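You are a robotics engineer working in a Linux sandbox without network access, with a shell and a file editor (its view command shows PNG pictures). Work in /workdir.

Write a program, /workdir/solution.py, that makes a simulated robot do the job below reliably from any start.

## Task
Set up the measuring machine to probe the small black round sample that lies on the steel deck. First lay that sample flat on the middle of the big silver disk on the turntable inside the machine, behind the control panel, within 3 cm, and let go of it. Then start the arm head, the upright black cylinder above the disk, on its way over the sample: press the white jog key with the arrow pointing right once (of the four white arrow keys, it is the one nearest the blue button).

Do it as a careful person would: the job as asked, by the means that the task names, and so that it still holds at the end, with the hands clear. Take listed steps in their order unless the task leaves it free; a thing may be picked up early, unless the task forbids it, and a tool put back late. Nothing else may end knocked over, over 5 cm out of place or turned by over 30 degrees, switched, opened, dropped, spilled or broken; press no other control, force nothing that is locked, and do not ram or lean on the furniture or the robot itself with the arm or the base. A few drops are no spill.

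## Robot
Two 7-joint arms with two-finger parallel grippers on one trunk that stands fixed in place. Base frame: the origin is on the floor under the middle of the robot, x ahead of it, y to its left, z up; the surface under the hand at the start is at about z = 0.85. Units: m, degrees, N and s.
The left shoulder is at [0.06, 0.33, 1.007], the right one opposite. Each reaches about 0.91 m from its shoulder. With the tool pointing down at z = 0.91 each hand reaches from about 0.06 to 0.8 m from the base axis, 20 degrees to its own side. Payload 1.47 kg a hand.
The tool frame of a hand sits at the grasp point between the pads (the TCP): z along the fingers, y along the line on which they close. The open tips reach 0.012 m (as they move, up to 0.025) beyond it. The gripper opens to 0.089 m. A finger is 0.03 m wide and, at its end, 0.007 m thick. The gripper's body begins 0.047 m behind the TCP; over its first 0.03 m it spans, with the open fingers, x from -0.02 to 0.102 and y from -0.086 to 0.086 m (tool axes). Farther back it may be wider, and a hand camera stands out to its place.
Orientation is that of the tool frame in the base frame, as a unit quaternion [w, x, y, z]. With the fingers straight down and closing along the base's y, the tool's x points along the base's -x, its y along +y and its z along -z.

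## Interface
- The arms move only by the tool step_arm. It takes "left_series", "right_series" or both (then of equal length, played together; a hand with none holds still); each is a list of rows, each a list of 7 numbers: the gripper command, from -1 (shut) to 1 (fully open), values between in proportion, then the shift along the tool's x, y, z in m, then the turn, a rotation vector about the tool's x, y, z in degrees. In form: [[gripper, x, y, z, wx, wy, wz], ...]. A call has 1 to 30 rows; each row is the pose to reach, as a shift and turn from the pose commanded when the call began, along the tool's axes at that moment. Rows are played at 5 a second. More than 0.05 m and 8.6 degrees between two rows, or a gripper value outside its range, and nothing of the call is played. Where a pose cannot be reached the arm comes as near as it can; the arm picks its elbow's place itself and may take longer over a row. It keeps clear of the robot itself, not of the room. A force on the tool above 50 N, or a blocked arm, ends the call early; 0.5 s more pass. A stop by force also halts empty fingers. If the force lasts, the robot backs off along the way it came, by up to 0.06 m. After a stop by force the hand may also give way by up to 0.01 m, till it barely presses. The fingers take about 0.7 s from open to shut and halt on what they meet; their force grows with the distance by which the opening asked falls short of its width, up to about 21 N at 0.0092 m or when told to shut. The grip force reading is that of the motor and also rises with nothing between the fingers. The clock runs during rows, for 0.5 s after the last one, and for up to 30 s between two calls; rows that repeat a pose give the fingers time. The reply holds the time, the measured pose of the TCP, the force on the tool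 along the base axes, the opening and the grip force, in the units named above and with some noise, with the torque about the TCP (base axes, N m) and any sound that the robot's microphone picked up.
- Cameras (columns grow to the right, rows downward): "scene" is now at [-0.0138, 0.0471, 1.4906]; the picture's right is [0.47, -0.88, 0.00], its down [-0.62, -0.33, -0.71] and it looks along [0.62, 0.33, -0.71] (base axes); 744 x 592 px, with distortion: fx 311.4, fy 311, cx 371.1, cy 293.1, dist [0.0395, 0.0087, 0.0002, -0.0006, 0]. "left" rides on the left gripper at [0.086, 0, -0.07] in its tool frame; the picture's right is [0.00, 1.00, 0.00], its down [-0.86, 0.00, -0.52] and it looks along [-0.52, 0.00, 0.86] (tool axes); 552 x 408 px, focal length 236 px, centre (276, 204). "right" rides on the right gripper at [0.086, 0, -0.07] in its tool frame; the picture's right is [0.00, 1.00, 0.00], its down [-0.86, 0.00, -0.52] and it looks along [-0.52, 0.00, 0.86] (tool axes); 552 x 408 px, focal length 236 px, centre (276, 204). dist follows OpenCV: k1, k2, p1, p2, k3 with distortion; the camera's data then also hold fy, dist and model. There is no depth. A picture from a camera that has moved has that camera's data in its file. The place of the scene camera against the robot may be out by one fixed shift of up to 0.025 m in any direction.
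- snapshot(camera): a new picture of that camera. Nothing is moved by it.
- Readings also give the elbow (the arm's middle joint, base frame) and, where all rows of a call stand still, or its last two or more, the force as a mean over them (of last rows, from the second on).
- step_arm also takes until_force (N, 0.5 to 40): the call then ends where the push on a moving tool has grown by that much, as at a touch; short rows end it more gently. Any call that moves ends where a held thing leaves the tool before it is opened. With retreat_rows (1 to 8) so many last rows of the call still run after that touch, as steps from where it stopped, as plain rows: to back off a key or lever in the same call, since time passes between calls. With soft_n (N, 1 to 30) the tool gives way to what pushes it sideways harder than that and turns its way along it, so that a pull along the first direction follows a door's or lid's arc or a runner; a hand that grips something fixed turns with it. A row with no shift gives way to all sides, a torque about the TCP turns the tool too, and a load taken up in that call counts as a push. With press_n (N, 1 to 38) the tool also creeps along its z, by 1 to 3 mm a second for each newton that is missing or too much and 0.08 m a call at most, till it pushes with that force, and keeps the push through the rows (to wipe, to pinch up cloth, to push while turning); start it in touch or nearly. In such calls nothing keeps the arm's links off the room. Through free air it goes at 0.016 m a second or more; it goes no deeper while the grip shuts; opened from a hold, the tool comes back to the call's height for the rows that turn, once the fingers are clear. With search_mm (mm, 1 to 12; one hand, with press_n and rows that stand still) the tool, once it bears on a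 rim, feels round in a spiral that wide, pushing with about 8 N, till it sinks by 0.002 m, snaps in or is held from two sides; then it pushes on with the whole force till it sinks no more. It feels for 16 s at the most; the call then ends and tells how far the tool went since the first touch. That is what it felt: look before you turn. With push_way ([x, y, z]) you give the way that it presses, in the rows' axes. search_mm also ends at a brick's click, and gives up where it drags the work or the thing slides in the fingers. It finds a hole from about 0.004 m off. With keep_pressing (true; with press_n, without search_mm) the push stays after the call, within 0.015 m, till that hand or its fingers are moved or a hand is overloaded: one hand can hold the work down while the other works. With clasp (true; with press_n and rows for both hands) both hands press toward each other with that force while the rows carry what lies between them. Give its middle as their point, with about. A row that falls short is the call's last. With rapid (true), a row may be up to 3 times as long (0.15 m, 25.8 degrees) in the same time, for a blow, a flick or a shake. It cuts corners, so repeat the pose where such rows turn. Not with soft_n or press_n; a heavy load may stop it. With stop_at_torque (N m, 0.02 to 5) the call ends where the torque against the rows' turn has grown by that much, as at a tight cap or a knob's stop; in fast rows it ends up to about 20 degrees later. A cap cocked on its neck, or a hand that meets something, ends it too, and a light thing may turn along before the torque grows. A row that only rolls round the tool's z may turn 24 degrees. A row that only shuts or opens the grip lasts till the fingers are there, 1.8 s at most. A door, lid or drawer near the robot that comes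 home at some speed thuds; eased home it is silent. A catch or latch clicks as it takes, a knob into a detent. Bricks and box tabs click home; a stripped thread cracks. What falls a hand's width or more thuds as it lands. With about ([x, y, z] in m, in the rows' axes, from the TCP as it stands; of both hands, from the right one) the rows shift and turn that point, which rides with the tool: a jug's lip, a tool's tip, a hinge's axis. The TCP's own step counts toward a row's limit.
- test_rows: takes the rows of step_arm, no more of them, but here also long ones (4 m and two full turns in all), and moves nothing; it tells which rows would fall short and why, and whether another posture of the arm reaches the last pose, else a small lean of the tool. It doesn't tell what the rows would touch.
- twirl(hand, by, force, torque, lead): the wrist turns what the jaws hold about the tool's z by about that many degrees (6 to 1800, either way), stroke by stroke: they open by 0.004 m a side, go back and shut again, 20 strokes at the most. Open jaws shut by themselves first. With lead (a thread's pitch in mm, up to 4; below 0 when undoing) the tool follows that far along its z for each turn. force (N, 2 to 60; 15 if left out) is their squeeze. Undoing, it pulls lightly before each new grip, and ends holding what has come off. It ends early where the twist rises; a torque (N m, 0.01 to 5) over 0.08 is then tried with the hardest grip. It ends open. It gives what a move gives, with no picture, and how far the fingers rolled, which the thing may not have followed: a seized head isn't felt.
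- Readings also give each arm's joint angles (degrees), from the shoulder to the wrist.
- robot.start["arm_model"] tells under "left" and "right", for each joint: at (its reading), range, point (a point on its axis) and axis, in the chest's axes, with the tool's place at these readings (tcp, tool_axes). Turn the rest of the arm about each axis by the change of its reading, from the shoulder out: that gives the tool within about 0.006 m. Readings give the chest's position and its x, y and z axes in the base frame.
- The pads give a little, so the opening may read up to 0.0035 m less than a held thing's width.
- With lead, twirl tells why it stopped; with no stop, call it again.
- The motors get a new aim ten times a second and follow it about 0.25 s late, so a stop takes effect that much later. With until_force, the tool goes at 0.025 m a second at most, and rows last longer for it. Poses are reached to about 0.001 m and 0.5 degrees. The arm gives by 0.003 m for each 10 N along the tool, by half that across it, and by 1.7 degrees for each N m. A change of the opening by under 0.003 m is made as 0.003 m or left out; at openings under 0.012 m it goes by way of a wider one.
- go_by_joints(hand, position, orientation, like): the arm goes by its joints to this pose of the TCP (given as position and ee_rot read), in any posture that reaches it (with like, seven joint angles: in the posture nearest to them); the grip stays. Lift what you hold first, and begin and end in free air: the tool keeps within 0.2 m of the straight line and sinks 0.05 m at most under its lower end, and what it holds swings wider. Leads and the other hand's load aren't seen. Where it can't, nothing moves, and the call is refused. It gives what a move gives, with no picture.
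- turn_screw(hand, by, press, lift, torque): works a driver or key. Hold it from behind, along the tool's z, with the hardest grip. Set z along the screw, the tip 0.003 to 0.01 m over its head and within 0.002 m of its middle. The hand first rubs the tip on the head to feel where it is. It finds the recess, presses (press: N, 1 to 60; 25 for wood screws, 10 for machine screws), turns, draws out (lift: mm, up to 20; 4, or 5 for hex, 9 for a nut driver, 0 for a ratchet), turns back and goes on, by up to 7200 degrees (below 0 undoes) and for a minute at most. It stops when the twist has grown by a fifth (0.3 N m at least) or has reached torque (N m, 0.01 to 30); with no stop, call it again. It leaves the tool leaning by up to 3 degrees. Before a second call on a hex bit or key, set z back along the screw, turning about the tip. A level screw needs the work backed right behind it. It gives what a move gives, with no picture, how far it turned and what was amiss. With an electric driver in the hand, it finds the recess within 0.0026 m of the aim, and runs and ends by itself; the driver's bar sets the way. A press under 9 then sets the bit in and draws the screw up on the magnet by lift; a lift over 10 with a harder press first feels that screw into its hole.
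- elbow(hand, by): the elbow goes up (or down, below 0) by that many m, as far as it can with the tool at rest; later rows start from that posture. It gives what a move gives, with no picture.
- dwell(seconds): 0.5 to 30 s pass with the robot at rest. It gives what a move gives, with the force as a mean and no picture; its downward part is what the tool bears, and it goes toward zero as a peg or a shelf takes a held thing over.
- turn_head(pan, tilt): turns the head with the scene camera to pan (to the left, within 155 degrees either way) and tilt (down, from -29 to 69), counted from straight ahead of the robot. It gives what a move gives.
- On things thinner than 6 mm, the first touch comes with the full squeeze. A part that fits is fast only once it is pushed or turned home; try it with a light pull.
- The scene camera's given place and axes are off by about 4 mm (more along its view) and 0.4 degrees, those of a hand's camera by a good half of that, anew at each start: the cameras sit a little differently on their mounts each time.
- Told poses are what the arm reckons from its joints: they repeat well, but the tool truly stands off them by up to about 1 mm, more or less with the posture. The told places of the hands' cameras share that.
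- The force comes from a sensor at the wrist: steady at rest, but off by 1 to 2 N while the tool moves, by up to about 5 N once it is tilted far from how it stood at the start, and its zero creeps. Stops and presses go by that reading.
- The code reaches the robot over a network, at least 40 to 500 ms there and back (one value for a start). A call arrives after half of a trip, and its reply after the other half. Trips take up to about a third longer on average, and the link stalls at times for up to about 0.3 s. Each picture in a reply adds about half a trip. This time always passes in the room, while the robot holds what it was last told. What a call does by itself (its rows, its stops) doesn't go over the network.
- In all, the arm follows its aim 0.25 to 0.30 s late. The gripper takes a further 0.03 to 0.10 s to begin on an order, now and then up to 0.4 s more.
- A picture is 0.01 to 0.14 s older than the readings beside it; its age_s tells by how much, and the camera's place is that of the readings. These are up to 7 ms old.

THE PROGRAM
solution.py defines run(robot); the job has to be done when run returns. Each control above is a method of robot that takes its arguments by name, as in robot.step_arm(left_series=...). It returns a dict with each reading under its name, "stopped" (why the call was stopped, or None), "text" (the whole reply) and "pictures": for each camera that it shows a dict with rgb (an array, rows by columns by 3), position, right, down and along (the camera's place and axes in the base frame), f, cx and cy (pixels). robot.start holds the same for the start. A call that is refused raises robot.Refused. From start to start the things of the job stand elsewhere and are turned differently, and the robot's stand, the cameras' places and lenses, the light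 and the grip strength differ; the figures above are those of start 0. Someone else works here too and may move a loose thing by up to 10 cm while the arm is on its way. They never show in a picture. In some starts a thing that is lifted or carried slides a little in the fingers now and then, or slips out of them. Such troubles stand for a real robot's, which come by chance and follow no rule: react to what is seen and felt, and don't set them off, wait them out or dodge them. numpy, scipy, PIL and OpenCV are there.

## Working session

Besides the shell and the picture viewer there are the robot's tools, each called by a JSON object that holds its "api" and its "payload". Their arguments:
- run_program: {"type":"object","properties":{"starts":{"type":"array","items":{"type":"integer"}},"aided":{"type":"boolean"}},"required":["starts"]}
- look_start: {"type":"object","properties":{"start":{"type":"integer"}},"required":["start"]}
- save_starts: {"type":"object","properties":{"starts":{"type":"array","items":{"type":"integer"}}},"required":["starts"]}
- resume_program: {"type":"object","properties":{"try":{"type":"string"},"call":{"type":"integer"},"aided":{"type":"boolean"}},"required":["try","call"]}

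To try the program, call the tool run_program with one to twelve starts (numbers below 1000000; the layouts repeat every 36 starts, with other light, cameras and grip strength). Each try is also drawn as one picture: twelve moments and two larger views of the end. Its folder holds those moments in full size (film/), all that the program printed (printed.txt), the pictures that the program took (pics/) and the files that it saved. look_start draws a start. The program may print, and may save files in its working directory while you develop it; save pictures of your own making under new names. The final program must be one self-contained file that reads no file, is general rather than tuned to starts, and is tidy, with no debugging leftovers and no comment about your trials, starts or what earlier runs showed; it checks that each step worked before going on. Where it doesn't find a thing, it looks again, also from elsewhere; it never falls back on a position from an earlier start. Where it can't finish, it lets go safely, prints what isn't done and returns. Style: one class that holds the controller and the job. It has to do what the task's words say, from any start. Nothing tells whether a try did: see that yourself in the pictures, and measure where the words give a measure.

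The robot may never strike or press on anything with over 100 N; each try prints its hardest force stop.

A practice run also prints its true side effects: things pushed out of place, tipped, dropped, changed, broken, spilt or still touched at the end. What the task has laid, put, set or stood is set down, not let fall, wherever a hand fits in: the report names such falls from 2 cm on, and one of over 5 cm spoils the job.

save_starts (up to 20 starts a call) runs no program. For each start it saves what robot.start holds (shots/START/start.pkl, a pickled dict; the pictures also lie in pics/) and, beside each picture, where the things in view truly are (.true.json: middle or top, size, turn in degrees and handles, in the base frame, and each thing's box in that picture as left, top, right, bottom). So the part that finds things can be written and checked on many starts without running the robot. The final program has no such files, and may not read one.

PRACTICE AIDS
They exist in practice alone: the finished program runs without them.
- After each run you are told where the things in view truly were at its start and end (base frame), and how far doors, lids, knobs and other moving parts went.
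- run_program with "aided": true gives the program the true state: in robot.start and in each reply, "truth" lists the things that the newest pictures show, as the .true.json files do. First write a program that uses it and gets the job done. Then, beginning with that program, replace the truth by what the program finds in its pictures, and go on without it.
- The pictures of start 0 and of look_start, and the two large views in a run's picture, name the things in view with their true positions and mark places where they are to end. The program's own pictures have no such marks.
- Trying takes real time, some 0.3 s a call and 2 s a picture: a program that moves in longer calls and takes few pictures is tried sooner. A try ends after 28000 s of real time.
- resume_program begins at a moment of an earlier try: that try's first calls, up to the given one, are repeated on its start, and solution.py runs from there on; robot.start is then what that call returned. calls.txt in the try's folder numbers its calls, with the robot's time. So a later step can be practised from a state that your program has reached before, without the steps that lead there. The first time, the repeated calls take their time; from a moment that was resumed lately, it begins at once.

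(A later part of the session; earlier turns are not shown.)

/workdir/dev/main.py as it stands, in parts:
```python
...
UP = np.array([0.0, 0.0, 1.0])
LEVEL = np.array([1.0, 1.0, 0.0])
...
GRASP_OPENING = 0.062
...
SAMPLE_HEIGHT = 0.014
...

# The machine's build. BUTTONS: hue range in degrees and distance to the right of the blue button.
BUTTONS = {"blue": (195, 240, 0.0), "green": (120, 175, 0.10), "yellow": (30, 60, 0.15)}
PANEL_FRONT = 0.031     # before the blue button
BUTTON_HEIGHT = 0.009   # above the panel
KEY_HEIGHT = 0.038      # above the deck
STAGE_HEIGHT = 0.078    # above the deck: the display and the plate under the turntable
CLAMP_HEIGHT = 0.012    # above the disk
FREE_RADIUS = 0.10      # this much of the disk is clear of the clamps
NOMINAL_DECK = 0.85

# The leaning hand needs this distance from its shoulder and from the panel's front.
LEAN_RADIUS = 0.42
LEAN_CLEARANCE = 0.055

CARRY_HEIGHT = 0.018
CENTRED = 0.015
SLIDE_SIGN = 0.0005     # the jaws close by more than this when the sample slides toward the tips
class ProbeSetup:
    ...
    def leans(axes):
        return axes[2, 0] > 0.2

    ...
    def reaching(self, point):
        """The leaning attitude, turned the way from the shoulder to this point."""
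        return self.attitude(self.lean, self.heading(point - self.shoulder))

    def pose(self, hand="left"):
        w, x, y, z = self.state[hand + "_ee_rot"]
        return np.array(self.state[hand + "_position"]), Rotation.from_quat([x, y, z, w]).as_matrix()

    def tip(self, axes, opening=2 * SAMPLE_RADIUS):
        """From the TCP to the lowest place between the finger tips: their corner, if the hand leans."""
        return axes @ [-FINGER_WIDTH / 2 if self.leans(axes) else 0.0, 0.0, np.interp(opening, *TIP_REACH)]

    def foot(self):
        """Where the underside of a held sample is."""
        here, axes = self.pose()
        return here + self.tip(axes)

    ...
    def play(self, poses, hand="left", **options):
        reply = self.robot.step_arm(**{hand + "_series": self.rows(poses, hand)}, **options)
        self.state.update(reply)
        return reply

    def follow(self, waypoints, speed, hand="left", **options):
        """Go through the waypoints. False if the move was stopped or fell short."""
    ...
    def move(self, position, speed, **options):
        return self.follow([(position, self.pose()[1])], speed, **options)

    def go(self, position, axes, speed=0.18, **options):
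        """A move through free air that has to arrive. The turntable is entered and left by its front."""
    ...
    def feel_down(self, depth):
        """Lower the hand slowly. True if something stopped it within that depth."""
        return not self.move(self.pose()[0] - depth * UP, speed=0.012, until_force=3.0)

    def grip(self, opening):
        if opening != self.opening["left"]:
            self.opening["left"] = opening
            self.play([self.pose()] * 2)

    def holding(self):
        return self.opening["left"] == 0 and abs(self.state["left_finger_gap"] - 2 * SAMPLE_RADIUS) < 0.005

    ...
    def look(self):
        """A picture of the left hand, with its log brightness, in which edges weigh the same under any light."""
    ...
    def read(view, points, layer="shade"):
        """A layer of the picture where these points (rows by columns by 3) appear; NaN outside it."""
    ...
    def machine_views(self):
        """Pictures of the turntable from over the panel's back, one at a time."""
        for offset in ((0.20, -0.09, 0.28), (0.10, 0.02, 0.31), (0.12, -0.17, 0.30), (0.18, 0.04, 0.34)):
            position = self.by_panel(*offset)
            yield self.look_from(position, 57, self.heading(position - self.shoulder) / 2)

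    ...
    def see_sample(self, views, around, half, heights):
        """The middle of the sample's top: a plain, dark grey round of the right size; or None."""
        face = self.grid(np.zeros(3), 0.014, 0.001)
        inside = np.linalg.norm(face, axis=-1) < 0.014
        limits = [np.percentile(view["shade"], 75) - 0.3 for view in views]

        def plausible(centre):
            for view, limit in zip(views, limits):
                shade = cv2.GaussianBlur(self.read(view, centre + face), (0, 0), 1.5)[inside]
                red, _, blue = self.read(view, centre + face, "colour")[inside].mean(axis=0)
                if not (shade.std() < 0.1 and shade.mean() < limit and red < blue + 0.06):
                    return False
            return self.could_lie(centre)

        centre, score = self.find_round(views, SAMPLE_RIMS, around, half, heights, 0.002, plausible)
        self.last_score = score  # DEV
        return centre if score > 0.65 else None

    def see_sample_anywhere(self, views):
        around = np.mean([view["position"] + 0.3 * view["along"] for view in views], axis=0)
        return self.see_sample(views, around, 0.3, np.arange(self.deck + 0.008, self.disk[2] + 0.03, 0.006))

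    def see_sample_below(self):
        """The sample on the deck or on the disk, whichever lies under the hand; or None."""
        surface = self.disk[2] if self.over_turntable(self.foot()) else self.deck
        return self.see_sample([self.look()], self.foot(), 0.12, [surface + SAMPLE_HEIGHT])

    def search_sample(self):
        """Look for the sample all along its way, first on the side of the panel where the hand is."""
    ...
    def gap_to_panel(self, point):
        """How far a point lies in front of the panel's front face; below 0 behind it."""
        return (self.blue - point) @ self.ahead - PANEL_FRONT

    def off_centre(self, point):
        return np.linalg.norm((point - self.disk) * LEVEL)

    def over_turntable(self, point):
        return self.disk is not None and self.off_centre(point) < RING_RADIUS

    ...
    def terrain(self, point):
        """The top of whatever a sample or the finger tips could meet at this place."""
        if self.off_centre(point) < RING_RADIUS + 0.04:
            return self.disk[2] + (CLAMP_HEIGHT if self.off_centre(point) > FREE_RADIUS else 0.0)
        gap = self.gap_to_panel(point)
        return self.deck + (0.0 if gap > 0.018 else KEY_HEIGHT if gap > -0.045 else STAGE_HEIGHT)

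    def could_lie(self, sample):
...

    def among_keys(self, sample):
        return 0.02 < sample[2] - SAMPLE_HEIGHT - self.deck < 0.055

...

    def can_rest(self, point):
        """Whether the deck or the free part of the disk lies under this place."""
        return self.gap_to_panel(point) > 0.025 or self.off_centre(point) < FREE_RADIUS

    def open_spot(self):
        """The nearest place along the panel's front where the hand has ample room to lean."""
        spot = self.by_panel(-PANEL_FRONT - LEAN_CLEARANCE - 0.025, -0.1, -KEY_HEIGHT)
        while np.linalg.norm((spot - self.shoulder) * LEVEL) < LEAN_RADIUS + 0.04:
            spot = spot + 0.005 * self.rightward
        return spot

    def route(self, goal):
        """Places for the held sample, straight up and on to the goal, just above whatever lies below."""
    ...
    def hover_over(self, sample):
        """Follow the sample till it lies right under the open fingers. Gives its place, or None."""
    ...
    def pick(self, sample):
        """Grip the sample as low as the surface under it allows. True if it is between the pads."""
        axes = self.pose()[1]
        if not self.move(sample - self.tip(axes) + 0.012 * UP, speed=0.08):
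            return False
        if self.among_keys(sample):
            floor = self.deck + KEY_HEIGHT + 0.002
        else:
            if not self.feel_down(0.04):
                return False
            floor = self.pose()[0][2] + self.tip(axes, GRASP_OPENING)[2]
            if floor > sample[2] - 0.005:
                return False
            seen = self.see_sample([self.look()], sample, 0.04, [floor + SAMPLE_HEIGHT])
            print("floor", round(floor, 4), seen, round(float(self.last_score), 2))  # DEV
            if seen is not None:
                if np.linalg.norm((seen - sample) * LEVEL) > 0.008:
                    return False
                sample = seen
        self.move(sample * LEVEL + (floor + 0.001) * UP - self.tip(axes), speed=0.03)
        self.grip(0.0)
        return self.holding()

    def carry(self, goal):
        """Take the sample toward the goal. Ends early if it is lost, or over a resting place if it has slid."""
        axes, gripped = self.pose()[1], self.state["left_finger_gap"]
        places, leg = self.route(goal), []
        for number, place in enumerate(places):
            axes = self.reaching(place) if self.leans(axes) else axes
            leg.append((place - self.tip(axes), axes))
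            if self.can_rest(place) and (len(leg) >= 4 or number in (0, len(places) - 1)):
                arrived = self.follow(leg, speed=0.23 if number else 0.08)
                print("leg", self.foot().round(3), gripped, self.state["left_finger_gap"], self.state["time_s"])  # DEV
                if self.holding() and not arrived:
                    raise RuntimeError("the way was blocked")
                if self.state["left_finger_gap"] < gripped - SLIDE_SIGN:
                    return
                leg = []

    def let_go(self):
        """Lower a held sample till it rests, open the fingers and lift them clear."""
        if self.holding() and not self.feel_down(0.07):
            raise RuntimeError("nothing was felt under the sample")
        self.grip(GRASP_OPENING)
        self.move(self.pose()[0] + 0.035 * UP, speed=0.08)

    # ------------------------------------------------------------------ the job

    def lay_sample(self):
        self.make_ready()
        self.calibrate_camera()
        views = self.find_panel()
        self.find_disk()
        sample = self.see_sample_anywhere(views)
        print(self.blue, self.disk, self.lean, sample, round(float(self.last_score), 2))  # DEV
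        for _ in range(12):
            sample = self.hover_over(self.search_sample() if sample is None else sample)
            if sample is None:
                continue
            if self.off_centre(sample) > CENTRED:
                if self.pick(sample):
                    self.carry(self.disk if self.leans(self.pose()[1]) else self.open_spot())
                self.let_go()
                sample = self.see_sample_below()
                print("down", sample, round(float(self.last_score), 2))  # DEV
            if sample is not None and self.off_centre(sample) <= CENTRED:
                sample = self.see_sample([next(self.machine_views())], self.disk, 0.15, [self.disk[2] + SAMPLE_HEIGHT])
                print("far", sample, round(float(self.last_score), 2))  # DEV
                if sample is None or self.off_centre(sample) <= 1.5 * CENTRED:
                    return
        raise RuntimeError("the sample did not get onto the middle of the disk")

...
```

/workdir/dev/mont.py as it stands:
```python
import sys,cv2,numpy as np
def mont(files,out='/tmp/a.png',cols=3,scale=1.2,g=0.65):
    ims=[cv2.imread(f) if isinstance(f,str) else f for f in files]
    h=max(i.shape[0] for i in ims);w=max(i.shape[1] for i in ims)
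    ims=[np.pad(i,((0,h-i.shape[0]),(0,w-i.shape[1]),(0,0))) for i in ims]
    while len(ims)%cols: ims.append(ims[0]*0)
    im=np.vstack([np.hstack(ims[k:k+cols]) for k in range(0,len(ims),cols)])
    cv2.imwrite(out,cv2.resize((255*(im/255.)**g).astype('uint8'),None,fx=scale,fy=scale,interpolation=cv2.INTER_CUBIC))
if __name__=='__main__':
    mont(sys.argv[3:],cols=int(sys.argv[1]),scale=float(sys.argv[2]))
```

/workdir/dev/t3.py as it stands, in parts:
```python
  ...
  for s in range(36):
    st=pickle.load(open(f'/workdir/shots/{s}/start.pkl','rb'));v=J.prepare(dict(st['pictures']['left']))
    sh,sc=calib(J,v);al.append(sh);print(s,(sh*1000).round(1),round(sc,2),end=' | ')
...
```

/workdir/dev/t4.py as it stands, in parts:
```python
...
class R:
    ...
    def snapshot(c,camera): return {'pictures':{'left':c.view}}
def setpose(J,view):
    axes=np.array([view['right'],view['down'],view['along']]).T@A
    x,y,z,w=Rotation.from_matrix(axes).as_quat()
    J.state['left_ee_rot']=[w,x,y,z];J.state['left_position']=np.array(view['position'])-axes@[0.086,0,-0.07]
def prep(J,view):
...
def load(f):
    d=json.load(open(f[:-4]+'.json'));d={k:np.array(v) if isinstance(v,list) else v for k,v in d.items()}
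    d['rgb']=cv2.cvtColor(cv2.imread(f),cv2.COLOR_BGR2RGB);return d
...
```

{"api": "run_program", "payload": {"starts": [7], "aided": true}}

```text
start 7: the program ran to its end; ended at 34 s after 25 calls; force stops 0; side effects: none; picture: runs/011_start7/film.png
truly, at the start (base frame, m): graphite sample middle [0.415, 0.146, 0.857], turned -9.0 degrees; middle of the circular disk top [0.9, 0.182, 0.998], turned -90.0 degrees; jog right key middle [0.472, 0.178, 0.885], slid to -0.0 (shut 0.0, open 0.002); jog down key middle [0.454, 0.214, 0.885], slid to -0.0 (shut 0.0, open 0.002); jog left key middle [0.472, 0.25, 0.885], slid to -0.0 (shut 0.0, open 0.002); jog up key middle [0.493, 0.214, 0.885], slid to -0.0 (shut 0.0, open 0.002); speed dial middle [0.487, 0.312, 0.89], turned to 60.0 degrees (shut 0.0, open 120.0); scan key middle [0.468, -0.035, 0.885], slid to -0.0 (shut 0.0, open 0.002); home key middle [0.468, 0.115, 0.885], slid to -0.0 (shut 0.0, open 0.002); measure key middle [0.468, 0.015, 0.885], slid to -0.0 (shut 0.0, open 0.002); emergency stop middle [0.547, -0.028, 0.905], slid to -0.0 (shut 0.0, open 0.006); zero key middle [0.468, 0.065, 0.885], slid to -0.0 (shut 0.0, open 0.002); spray bottle trigger middle [0.54, -0.353, 1.075], turned to -0.0 degrees (shut 0.0, open 20.0); axis dial middle [0.487, 0.408, 0.89], turned to 0.0 degrees (shut 0.0, open 120.0); alumina sample middle [0.477, -0.189, 0.859], turned -90.0 degrees; steel sample middle [0.539, -0.158, 0.858], turned -90.0 degrees
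truly, at the end (base frame, m): graphite sample middle [0.415, 0.146, 0.857], turned -9.0 degrees; middle of the circular disk top [0.9, 0.182, 0.998], turned -90.0 degrees; jog right key middle [0.472, 0.178, 0.885], slid to -0.0 (shut 0.0, open 0.002); speed dial middle [0.487, 0.312, 0.89], turned to 60.0 degrees (shut 0.0, open 120.0); jog left key middle [0.472, 0.25, 0.885], slid to -0.0 (shut 0.0, open 0.002); mains switch middle [0.557, 0.405, 0.89], turned to 90.0 degrees (shut 0.0, open 90.0); jog up key middle [0.493, 0.214, 0.885], slid to -0.0 (shut 0.0, open 0.002); axis dial middle [0.487, 0.408, 0.89], turned to 0.0 degrees (shut 0.0, open 120.0); front disk clamp middle [0.738, 0.189, 1.002], turned to 0.0 degrees (shut 0.0, open 90.0); jog down key middle [0.454, 0.214, 0.885], slid to -0.0 (shut 0.0, open 0.002); home key middle [0.468, 0.115, 0.885], slid to -0.0 (shut 0.0, open 0.002); spray bottle trigger middle [0.54, -0.353, 1.075], turned to -0.0 degrees (shut 0.0, open 20.0); zero key middle [0.468, 0.065, 0.885], slid to -0.0 (shut 0.0, open 0.002); measure key middle [0.468, 0.015, 0.885], slid to -0.0 (shut 0.0, open 0.002); stage middle [0.871, 0.214, 0.923], slid to 0.0 (shut 0.0, open 0.06); emergency stop middle [0.547, -0.028, 0.905], slid to -0.0 (shut 0.0, open 0.006)
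truly, parts that move: jog right key slides from 0 (shut) to 2 (open) mm: -0 at the start, -0 to -0 on the way, -0 at the end; jog down key slides from 0 (shut) to 2 (open) mm: -0 at the start, -0 to -0 on the way, -0 at the end; jog left key slides from 0 (shut) to 2 (open) mm: -0 at the start, -0 to -0 on the way, -0 at the end; jog up key slides from 0 (shut) to 2 (open) mm: -0 at the start, -0 to -0 on the way, -0 at the end; speed dial turns from 0 (shut) to 120 (open) degrees: 60 at the start, 60 to 60 on the way, 60 at the end; scan key slides from 0 (shut) to 2 (open) mm: -0 at the start, -0 to -0 on the way, -0 at the end; home key slides from 0 (shut) to 2 (open) mm: -0 at the start, -0 to -0 on the way, -0 at the end; measure key slides from 0 (shut) to 2 (open) mm: -0 at the start, -0 to -0 on the way, -0 at the end
mount [-0.3  0.6  0.9] 0.95
```

```bash
cd /workdir; cp dev/main.py solution.py; python3 - <<'E'
import pickle,sys,cv2,numpy as np
sys.path.insert(0,'dev')
from mont import mont
V=pickle.load(open('runs/011_start7/V.pkl','rb'))
mont([cv2.cvtColor(v['rgb'],cv2.COLOR_RGB2BGR) for v in V],cols=2,scale=1.2,g=0.6)
E
```

```text
(no output)
```

View /tmp/a.png

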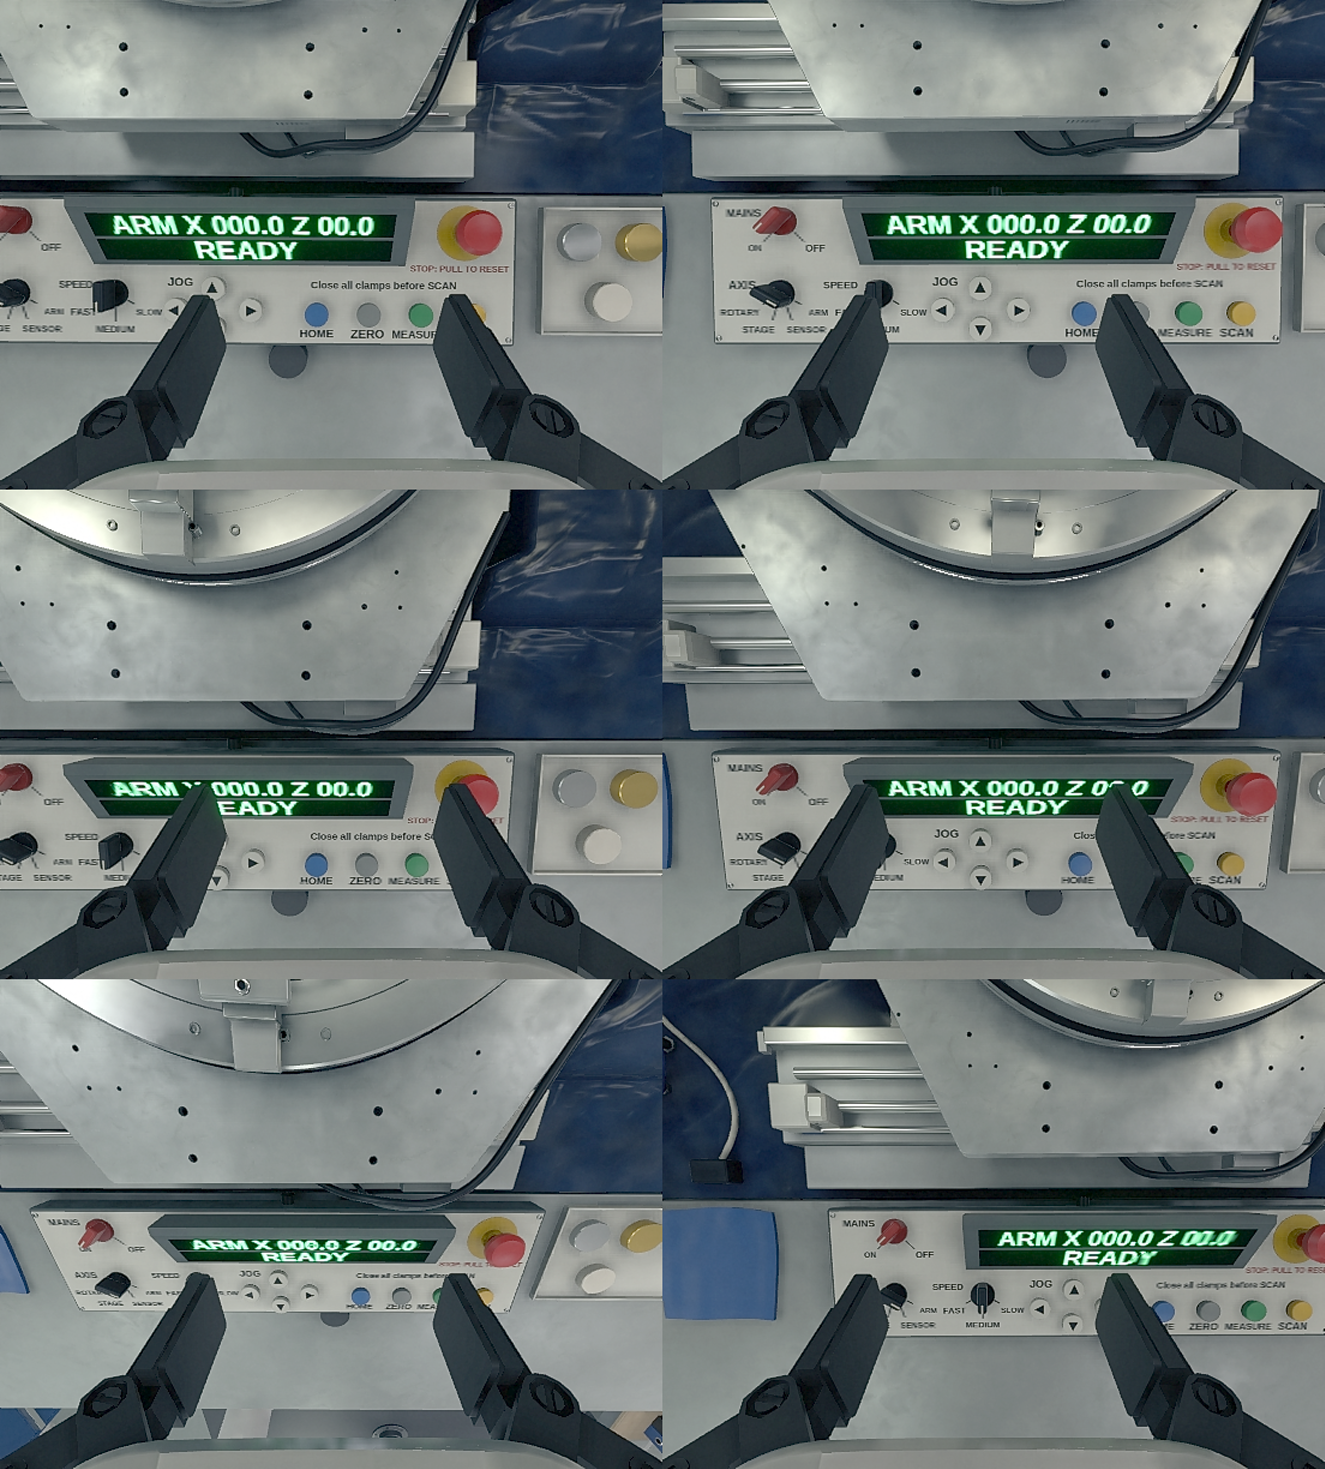

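```bash
cd /workdir; python3 - <<'E'
import pickle,sys,cv2,numpy as np
np.set_printoptions(precision=4,suppress=True)
V=pickle.load(open('runs/011_start7/V.pkl','rb'))
def tri(obs):
    M=np.zeros((3,3));b=np.zeros(3)
    for k,(X,Y) in obs:
        v=V[k];u=X/1.2-552*(k%2);w=Y/1.2-408*(k//2)
        r=v['along']+(u-v['cx'])/v['f']*v['right']+(w-v['cy'])/v['f']*v['down'];r/=np.linalg.norm(r)
        A=np.eye(3)-np.outer(r,r);M+=A;b+=A@v['position']
    return np.linalg.solve(M,b)
print('hole',tri([(0,(308,94)),(1,(1103,92)),(2,(306,675)),(3,(1106,674)),(4,(373,1160))]))
print('plate corner R',tri([(0,(402,120)),(1,(1202,118)),(2,(407,699)),(3,(1209,699))]))
print('plate corner L',tri([(0,(40,118)),(1,(835,119)),(2,(22,697)),(3,(825,699))]))
print('display top back R',tri([(0,(414,198)),(1,(1194,198)),(2,(412,765)),(3,(1194,765))]))
print('panel back R',tri([(0,(515,198)),(1,(1281,196)),(2,(513,753)),(3,(1278,752))]))
print('base front R',tri([(0,(472,177)),(1,(1238,176)),(2,(472,730)),(3,(1240,730))]))
print('clamp front',tri([(2,(183,560)),(3,(1033,556)),(4,(279,1070))]))
print('estop',tri([(0,(480,232)),(1,(1259,228)),(3,(1250,793))]))
E
```

```text
hole [0.6496 0.118  0.9407]
plate corner R [0.6312 0.0453 0.9419]
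plate corner L [0.6322 0.3213 0.9403]
display top back R [0.5764 0.0297 0.9118]
panel back R [ 0.5818 -0.0775  0.8777]
base front R [ 0.6029 -0.0378  0.8758]
clamp front [0.7067 0.1781 0.988 ]
estop [ 0.5491 -0.0305  0.9043]
```

```bash
cd /workdir; python3 - <<'E'
s=open('dev/main.py').read()
def rep(a,b):
    global s
    assert s.count(a)==1,a
    s=s.replace(a,b)
rep('''STAGE_HEIGHT = 0.078    # above the deck: the display and the plate under the turntable
''','''DISPLAY_HEIGHT = 0.065  # above the deck
STAGE_HEIGHT = 0.092    # above the deck: the plate under the turntable
''')
rep('''        return self.deck + (0.0 if gap > 0.018 else KEY_HEIGHT if gap > -0.045 else STAGE_HEIGHT)
''','''        return self.deck + max((height for limit, height in TERRACES if gap < limit), default=0.0)
''')
rep('''NOMINAL_DECK = 0.85
''','''NOMINAL_DECK = 0.85

# What a carried sample has to clear: (from this gap to the panel's front on, height above the deck).
TERRACES = [(0.018, KEY_HEIGHT), (-0.075, DISPLAY_HEIGHT), (-0.165, STAGE_HEIGHT)]
''')
rep('''        inside = np.linalg.norm(face, axis=-1) < 0.014
''','''        inside = np.linalg.norm(face, axis=-1) < 0.014
        plane = face[inside] + UP
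''')
rep('''                red, _, blue = self.read(view, centre + face, "colour")[inside].mean(axis=0)
                if not (shade.std() < 0.1 and shade.mean() < limit and red < blue + 0.06):
''','''                pattern = shade - plane @ (flatten @ shade)
                red, _, blue = self.read(view, centre + face, "colour")[inside].mean(axis=0)
                if not (pattern.std() < 0.1 and shade.mean() < limit and red < blue + 0.06):
''')
rep('''        plane = face[inside] + UP
''','''        plane = face[inside] + UP
        flatten = np.linalg.pinv(plane)
''')
a=s.index('    def carry(self, goal):');b=s.index('    # ------------------------------------------------------------------ the job')
s=s[:a]+'''    def carry(self, goal):
        """Take the sample toward the goal. Ends early if it is lost, or if it has slid with far still to go."""
        axes, gripped = self.pose()[1], self.state["left_finger_gap"]
        places, leg = self.route(goal), []
        for number, place in enumerate(places):
            axes = self.reaching(place) if self.leans(axes) else axes
            leg.append((place - self.tip(axes), axes))
            to_go = len(places) - 1 - number
            if to_go == 0 or (to_go >= 4 and number % 4 == 0 and self.can_rest(place)):
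                arrived = self.follow(leg, speed=0.23 if number else 0.08)
                print("leg", self.foot().round(3), gripped, self.state["left_finger_gap"], self.state["time_s"])  # DEV
                if self.holding() and not arrived:
                    raise RuntimeError("the way was blocked")
                if self.state["left_finger_gap"] < gripped - SLIDE_SIGN:
                    return
                leg = []

    def let_go(self):
        """Lower a held sample till it rests, open the fingers and lift them clear. True if it was set down so."""
        if self.holding() and not self.feel_down(0.07):
            raise RuntimeError("nothing was felt under the sample")
        set_down = self.holding()
        self.grip(GRASP_OPENING)
        self.move(self.pose()[0] + 0.035 * UP, speed=0.08)
        return set_down

'''+s[b:]
a=s.index('        for _ in range(12):');b=s.index('        raise RuntimeError("the sample did not get onto')
s=s[:a]+'''        for _ in range(12):
            sample = self.hover_over(self.search_sample() if sample is None else sample)
            if sample is None:
                continue
            if self.pick(sample):
                self.carry(self.disk if self.leans(self.pose()[1]) else self.open_spot())
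            set_down = self.let_go()
            sample = self.see_sample_below()
            print("down", set_down, sample, round(float(self.last_score), 2))  # DEV
            if set_down and self.over_turntable(self.foot()):
                afar = self.see_sample([next(self.machine_views())], self.disk, 0.15, [self.disk[2] + SAMPLE_HEIGHT])
                print("far", afar, round(float(self.last_score), 2))  # DEV
                sample = sample if afar is None else afar
                if sample is not None and self.off_centre(sample) < CENTRED:
                    return
'''+s[b:]
rep("CENTRED = 0.015","CENTRED = 0.02")
open('dev/main.py','w').write(s)
E
cat > dev/r4.py <<'E'
import random
class H(ProbeSetup):
    dropped=False
    def carry(self,goal):
        if self.dropped or not self.leans(self.pose()[1]): return super().carry(goal)
        self.dropped=True
        X=random.SystemRandom().choice(DROPS)
        P=self.route(goal);self.follow([(P[0]-self.tip(self.pose()[1]),self.pose()[1])],0.08)
        if not self.holding(): self.dropped=False;return
        k=int(np.argmin([abs(p[0]-X) for p in P]));P=P[1:k+2]
        rows=self.rows([(p-self.tip(self.reaching(p)),self.reaching(p)) for p in P])
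        for r in rows[-2:]: r[0]=0.4
        o=self.robot.step_arm(left_series=rows);self.state.update(o)
        self.play([self.pose()]*3)
        self.robot.dwell(seconds=1.0)
        print('DROP',X,P[-2].round(3),o.get('heard'),o['stopped'])
        self.tr()
    def tr(self):
        o=self.robot.snapshot(camera='scene');tr=o['truth'];tr=tr['things'] if isinstance(tr,dict) else tr
        print('TRUE',[(t['centre'],t['tilt']) for t in tr if 'graphite' in t['name']])
    def pick(self,sample):
        if self.dropped:self.tr()
        return super().pick(sample)
def run(robot):
    np.set_printoptions(precision=4, suppress=True)
    H(robot).run()
E
(cat dev/main.py; echo 'DROPS=[0.468]'; cat dev/r4.py) > solution.py
```

```text
(no output)
```

{"api": "run_program", "payload": {"starts": [3,4], "aided": true}}

```text
start 3: the program ran to its end; ended at 157 s after 90 calls; force stops 0; side effects: none; picture: runs/012_start3/film.png
truly, at the start (base frame, m): graphite sample middle [0.39, 0.073, 0.857], turned -92.0 degrees; middle of the circular disk top [0.9, 0.182, 0.998], turned -90.0 degrees; jog right key middle [0.472, 0.178, 0.885], slid to -0.0 (shut 0.0, open 0.002); jog down key middle [0.454, 0.214, 0.885], slid to -0.0 (shut 0.0, open 0.002); scan key middle [0.468, -0.035, 0.885], slid to -0.0 (shut 0.0, open 0.002); measure key middle [0.468, 0.015, 0.885], slid to -0.0 (shut 0.0, open 0.002); jog left key middle [0.472, 0.25, 0.885], slid to -0.0 (shut 0.0, open 0.002); jog up key middle [0.493, 0.214, 0.885], slid to -0.0 (shut 0.0, open 0.002); home key middle [0.468, 0.115, 0.885], slid to -0.0 (shut 0.0, open 0.002); zero key middle [0.468, 0.065, 0.885], slid to -0.0 (shut 0.0, open 0.002); speed dial middle [0.487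, 0.312, 0.89], turned to 60.0 degrees (shut 0.0, open 120.0); emergency stop middle [0.547, -0.028, 0.905], slid to -0.0 (shut 0.0, open 0.006); alumina sample middle [0.477, -0.189, 0.859], turned -90.0 degrees; axis dial middle [0.487, 0.408, 0.89], turned to 0.0 degrees (shut 0.0, open 120.0); steel sample middle [0.539, -0.158, 0.858], turned -90.0 degrees; spray bottle trigger middle [0.54, -0.353, 1.075], turned to -0.0 degrees (shut 0.0, open 20.0)
truly, at the end (base frame, m): graphite sample middle [0.902, 0.185, 1.005], turned -40.0 degrees; middle of the circular disk top [0.9, 0.182, 0.998], turned -90.0 degrees; jog right key middle [0.472, 0.178, 0.885], slid to -0.0 (shut 0.0, open 0.002); jog down key middle [0.454, 0.214, 0.885], slid to -0.0 (shut 0.0, open 0.002); jog left key middle [0.472, 0.25, 0.885], slid to -0.0 (shut 0.0, open 0.002); jog up key middle [0.493, 0.214, 0.885], slid to -0.0 (shut 0.0, open 0.002); speed dial middle [0.487, 0.312, 0.89], turned to 60.0 degrees (shut 0.0, open 120.0); home key middle [0.468, 0.115, 0.885], slid to -0.0 (shut 0.0, open 0.002); zero key middle [0.468, 0.065, 0.885], slid to -0.0 (shut 0.0, open 0.002); spray bottle trigger middle [0.54, -0.353, 1.075], turned to -0.0 degrees (shut 0.0, open 20.0); axis dial middle [0.487, 0.408, 0.89], turned to 0.0 degrees (shut 0.0, open 120.0); measure key middle [0.468, 0.015, 0.885], slid to -0.0 (shut 0.0, open 0.002); mains switch middle [0.557, 0.405, 0.89], turned to 90.0 degrees (shut 0.0, open 90.0); scan key middle [0.468, -0.035, 0.885], slid to -0.0 (shut 0.0, open 0.002); emergency stop middle [0.547, -0.028, 0.905], slid to -0.0 (shut 0.0, open 0.006); front disk clamp middle [0.738, 0.189, 1.002], turned to 0.0 degrees (shut 0.0, open 90.0)
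truly, parts that move: jog right key slides from 0 (shut) to 2 (open) mm: -0 at the start, -0 to -0 on the way, -0 at the end; jog down key slides from 0 (shut) to 2 (open) mm: -0 at the start, -0 to -0 on the way, -0 at the end; scan key slides from 0 (shut) to 2 (open) mm: -0 at the start, -0 to -0 on the way, -0 at the end; measure key slides from 0 (shut) to 2 (open) mm: -0 at the start, -0 to -0 on the way, -0 at the end; jog left key slides from 0 (shut) to 2 (open) mm: -0 at the start, -0 to -0 on the way, -0 at the end; jog up key slides from 0 (shut) to 2 (open) mm: -0 at the start, -0 to -0 on the way, -0 at the end; home key slides from 0 (shut) to 2 (open) mm: -0 at the start, -0 to -0 on the way, -0 at the end; zero key slides from 0 (shut) to 2 (open) mm: -0 at the start, -0 to -0 on the way, -0 at the end
mount [-0.6  0.6  2.4] 0.92
[0.4678 0.1156 0.8875] [0.9038 0.1829 0.9955] 45 [0.3905 0.0739 0.8605] 0.99
hover [0.3885 0.0734 0.8605] 1.0 28.6
floor 0.8504 [0.3935 0.0729 0.8644] 0.67
leg [0.393 0.073 0.868] 0.0396 0.0396 39.6
leg [ 0.357 -0.025  0.867] 0.0396 0.0396 41.4
down True [ 0.3546 -0.0239  0.8635] 0.94
hover [ 0.3566 -0.0254  0.8635] 0.99 51.0
floor 0.8504 [ 0.3561 -0.0254  0.8644] 0.86
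DROP 0.468 [0.475 0.065 0.906] None None
TRUE [([0.451, 0.048, 0.892], 15)]
down False None 0.44
search [0.4512 0.0487 0.8985] 0.9379699
hover [0.4542 0.0487 0.8985] 0.76 88.3
TRUE [([0.451, 0.048, 0.892], 15)]
leg [ 0.356 -0.025  0.868] 0.0396 0.0396 96.9
down True [ 0.3548 -0.0246  0.8635] 0.97
hover [ 0.3568 -0.0261  0.8635] 0.99 105.9
TRUE [([0.354, -0.025, 0.857], 0)]
floor 0.8504 [ 0.3563 -0.0256  0.8644] 0.91
leg [ 0.357 -0.025  0.868] 0.0391 0.0391 117.5
leg [0.903 0.185 1.014] 0.0391 0.0391 123.0
down True [0.9032 0.1853 1.0095] 1.0
far [0.9043 0.1859 1.0095] 0.96
key [0.4723 0.1793 0.8875] click 218

start 4: the program ran to its end; ended at 133 s after 91 calls; force stops 0; side effects: none; picture: runs/012_start4/film.png
truly, at the start (base frame, m): graphite sample middle [0.35, 0.14, 0.857], turned -19.0 degrees; middle of the circular disk top [0.9, 0.182, 0.998], turned -90.0 degrees; jog right key middle [0.472, 0.178, 0.885], slid to -0.0 (shut 0.0, open 0.002); jog down key middle [0.454, 0.214, 0.885], slid to -0.0 (shut 0.0, open 0.002); jog left key middle [0.472, 0.25, 0.885], slid to -0.0 (shut 0.0, open 0.002); scan key middle [0.468, -0.035, 0.885], slid to -0.0 (shut 0.0, open 0.002); speed dial middle [0.487, 0.312, 0.89], turned to 60.0 degrees (shut 0.0, open 120.0); measure key middle [0.468, 0.015, 0.885], slid to -0.0 (shut 0.0, open 0.002); jog up key middle [0.493, 0.214, 0.885], slid to -0.0 (shut 0.0, open 0.002); spray bottle trigger middle [0.54, -0.353, 1.075], turned to -0.0 degrees (shut 0.0, open 20.0); zero key middle [0.468, 0.065, 0.885], slid to -0.0 (shut 0.0, open 0.002); home key middle [0.468, 0.115, 0.885], slid to -0.0 (shut 0.0, open 0.002); emergency stop middle [0.547, -0.028, 0.905], slid to -0.0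 (shut 0.0, open 0.006); axis dial middle [0.487, 0.408, 0.89], turned to 0.0 degrees (shut 0.0, open 120.0); alumina sample middle [0.477, -0.189, 0.859], turned -90.0 degrees; mains switch middle [0.557, 0.405, 0.89], turned to 90.0 degrees (shut 0.0, open 90.0)
truly, at the end (base frame, m): graphite sample middle [0.903, 0.178, 1.005], turned 31.0 degrees; middle of the circular disk top [0.9, 0.182, 0.998], turned -90.0 degrees; jog right key middle [0.472, 0.178, 0.885], slid to -0.0 (shut 0.0, open 0.002); jog down key middle [0.454, 0.214, 0.885], slid to -0.0 (shut 0.0, open 0.002); jog left key middle [0.472, 0.25, 0.885], slid to -0.0 (shut 0.0, open 0.002); jog up key middle [0.493, 0.214, 0.885], slid to -0.0 (shut 0.0, open 0.002); speed dial middle [0.487, 0.312, 0.89], turned to 60.0 degrees (shut 0.0, open 120.0); home key middle [0.468, 0.115, 0.885], slid to -0.0 (shut 0.0, open 0.002); zero key middle [0.468, 0.065, 0.885], slid to -0.0 (shut 0.0, open 0.002); spray bottle trigger middle [0.54, -0.353, 1.075], turned to -0.0 degrees (shut 0.0, open 20.0); axis dial middle [0.487, 0.408, 0.89], turned to 0.0 degrees (shut 0.0, open 120.0); measure key middle [0.468, 0.015, 0.885], slid to -0.0 (shut 0.0, open 0.002); mains switch middle [0.557, 0.405, 0.89], turned to 90.0 degrees (shut 0.0, open 90.0); scan key middle [0.468, -0.035, 0.885], slid to -0.0 (shut 0.0, open 0.002); emergency stop middle [0.547, -0.028, 0.905], slid to -0.0 (shut 0.0, open 0.006); front disk clamp middle [0.738, 0.189, 1.002], turned to 0.0 degrees (shut 0.0, open 90.0)
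truly, parts that move: jog right key slides from 0 (shut) to 2 (open) mm: -0 at the start, -0 to -0 on the way, -0 at the end; jog down key slides from 0 (shut) to 2 (open) mm: -0 at the start, -0 to -0 on the way, -0 at the end; jog left key slides from 0 (shut) to 2 (open) mm: -0 at the start, -0 to -0 on the way, -0 at the end; scan key slides from 0 (shut) to 2 (open) mm: -0 at the start, -0 to -0 on the way, -0 at the end; speed dial turns from 0 (shut) to 120 (open) degrees: 60 at the start, 60 to 60 on the way, 60 at the end; measure key slides from 0 (shut) to 2 (open) mm: -0 at the start, -0 to -0 on the way, -0 at the end; jog up key slides from 0 (shut) to 2 (open) mm: -0 at the start, -0 to -0 on the way, -0 at the end; spray bottle trigger turns from 0 (shut) to 20 (open) degrees: -0 at the start, -0 to -0 on the way, -0 at the end
mount [ 1.2 -3.   0.9] 0.93
[0.4688 0.1131 0.8869] [0.9033 0.1796 0.9969] 50 [0.3509 0.1388 0.8599] 1.0
hover [0.3484 0.1393 0.8599] 1.0 24.3
floor 0.8503 [0.3534 0.1398 0.8643] 0.74
leg [0.352 0.139 0.868] 0.0397 0.0397 33.4
leg [ 0.357 -0.022  0.866] 0.0397 0.0397 35.4
down True [ 0.3539 -0.0211  0.8629] 0.97
hover [ 0.3559 -0.0216  0.8629] 0.99 43.9
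floor 0.8507 [ 0.3559 -0.0206  0.8647] 0.91
DROP 0.468 [0.476 0.068 0.905] None None
TRUE [([0.452, 0.051, 0.892], 16)]
down False None 0.0
search [0.4516 0.0488 0.8959] 0.8790771
hover [0.4526 0.0513 0.8959] 0.84 74.7
TRUE [([0.452, 0.051, 0.892], 16)]
leg [ 0.357 -0.021  0.867] 0.04 0.04 82.0
down True [ 0.3562 -0.0247  0.8629] 0.99
hover [ 0.3582 -0.0252  0.8629] 0.99 89.9
TRUE [([0.356, -0.024, 0.857], 0)]
floor 0.8508 [ 0.3582 -0.0242  0.8648] 0.91
leg [ 0.358 -0.024  0.867] 0.0392 0.0392 99.1
leg [0.904 0.177 1.017] 0.0392 0.0392 104.3
down True [0.9046 0.1776 1.0109] 1.0
far [0.9053 0.1771 1.0109] 0.99
key [0.4725 0.1781 0.8869] click 490
```

```bash
cd /workdir; python3 - <<'E'
s=open('dev/main.py').read()
def rep(a,b):
    global s
    assert s.count(a)==1,a
    s=s.replace(a,b)
rep('''PANEL_FRONT = 0.031 ''','''KEYS = np.array([(0, 0), (0, 0.05), (0, 0.10), (0, 0.15), (0.004, -0.063), (-0.014, -0.099), (0.025, -0.099),
                 (0.004, -0.135), (0.019, -0.197), (0.019, -0.293)])
PANEL_FRONT = 0.031 ''')
rep('''distance to the right of the blue button.
''','''distance to the right of the blue button.
# KEYS: where the keys and dials sit, ahead and to the right of the blue button.
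''')
rep("BUTTON_HEIGHT = 0.009 ","BUTTON_HEIGHT = 0.01  ")
a=s.index('    def among_keys');b=s.index('    def can_rest')
s=s[:a]+'''    def keys_below(self, sample):
        """Whether a key could lie under the upright fingers as they close on a sample here."""
        offsets = np.abs(KEYS - np.array([self.ahead, self.rightward]) @ (sample - self.blue))
        return (offsets < [0.028, 0.05]).all(axis=1).any()

    def room_to_lean(self, sample):
        if sample[2] > self.deck + STAGE_HEIGHT:
            return True
        return (np.linalg.norm((sample - self.shoulder) * LEVEL) > LEAN_RADIUS
                and self.gap_to_panel(sample) > LEAN_CLEARANCE)

'''+s[b:]
a=s.index('        if self.among_keys(sample):');b=s.index('        self.move(sample * LEVEL + (floor')
s=s[:a]+'''        if self.keys_below(sample):
            floor = self.deck + KEY_HEIGHT + 0.001
        elif self.feel_down(0.04):
            floor = self.pose()[0][2] + self.tip(axes, GRASP_OPENING)[2]
        else:
            return False
        if floor > sample[2] - 0.003:
            return False
        if abs(floor - self.deck) < 0.005:
            self.deck = floor
        seen = self.see_sample([self.look()], sample, 0.04, [floor + SAMPLE_HEIGHT]) if self.leans(axes) else None
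        print("floor", round(floor, 4), seen, round(float(self.last_score), 2))  # DEV
        if seen is not None:
            if np.linalg.norm((seen - sample) * LEVEL) > 0.008:
                return False
            sample = seen
'''+s[b:]
rep('''        return self.see_sample(views, around, 0.3, np.arange(self.deck + 0.008, self.disk[2] + 0.03, 0.006))
''','''        sample = self.see_sample(views, around, 0.3, np.arange(self.deck + 0.008, self.disk[2] + 0.03, 0.006))
        for surface in (self.deck, self.deck + STAGE_HEIGHT, self.disk[2]):
            if sample is not None and abs(sample[2] - SAMPLE_HEIGHT - surface) < 0.009:
                sample[2] = surface + SAMPLE_HEIGHT
        return sample
''')
rep('''    def see_sample_anywhere(self, views):
''','''    def see_sample_anywhere(self, views):
        """The sample at any height, in two pictures; or None. Near a known surface it is taken to lie on that."""
''')
open('dev/main.py','w').write(s)
E
cat > dev/mk.py <<'E'
import sys,pickle
D={}
for a in sys.argv[1:]:
    s,x=a.split(':');st=pickle.load(open(f'/workdir/shots/{s}/start.pkl','rb'));D[tuple(float(v) for v in st['left_position'])]=float(x)
h=open('/workdir/dev/r4.py').read().replace("X=random.SystemRandom().choice(DROPS)","X=DROPS[min(DROPS,key=lambda k:np.linalg.norm(np.array(k)-self.robot.start['left_position']))]")
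open('/workdir/solution.py','w').write(open('/workdir/dev/main.py').read()+f'\nDROPS={D!r}\n'+h)
print(D)
E
python3 dev/mk.py 0:0.525 3:0.572 4:0.62 7:0.69
```

```text
{(0.3225, 0.2221, 1.1934): 0.525, (0.3288, 0.2127, 1.1642): 0.572, (0.2876, 0.2649, 1.2216): 0.62, (0.3164, 0.2303, 1.1623): 0.69}
```

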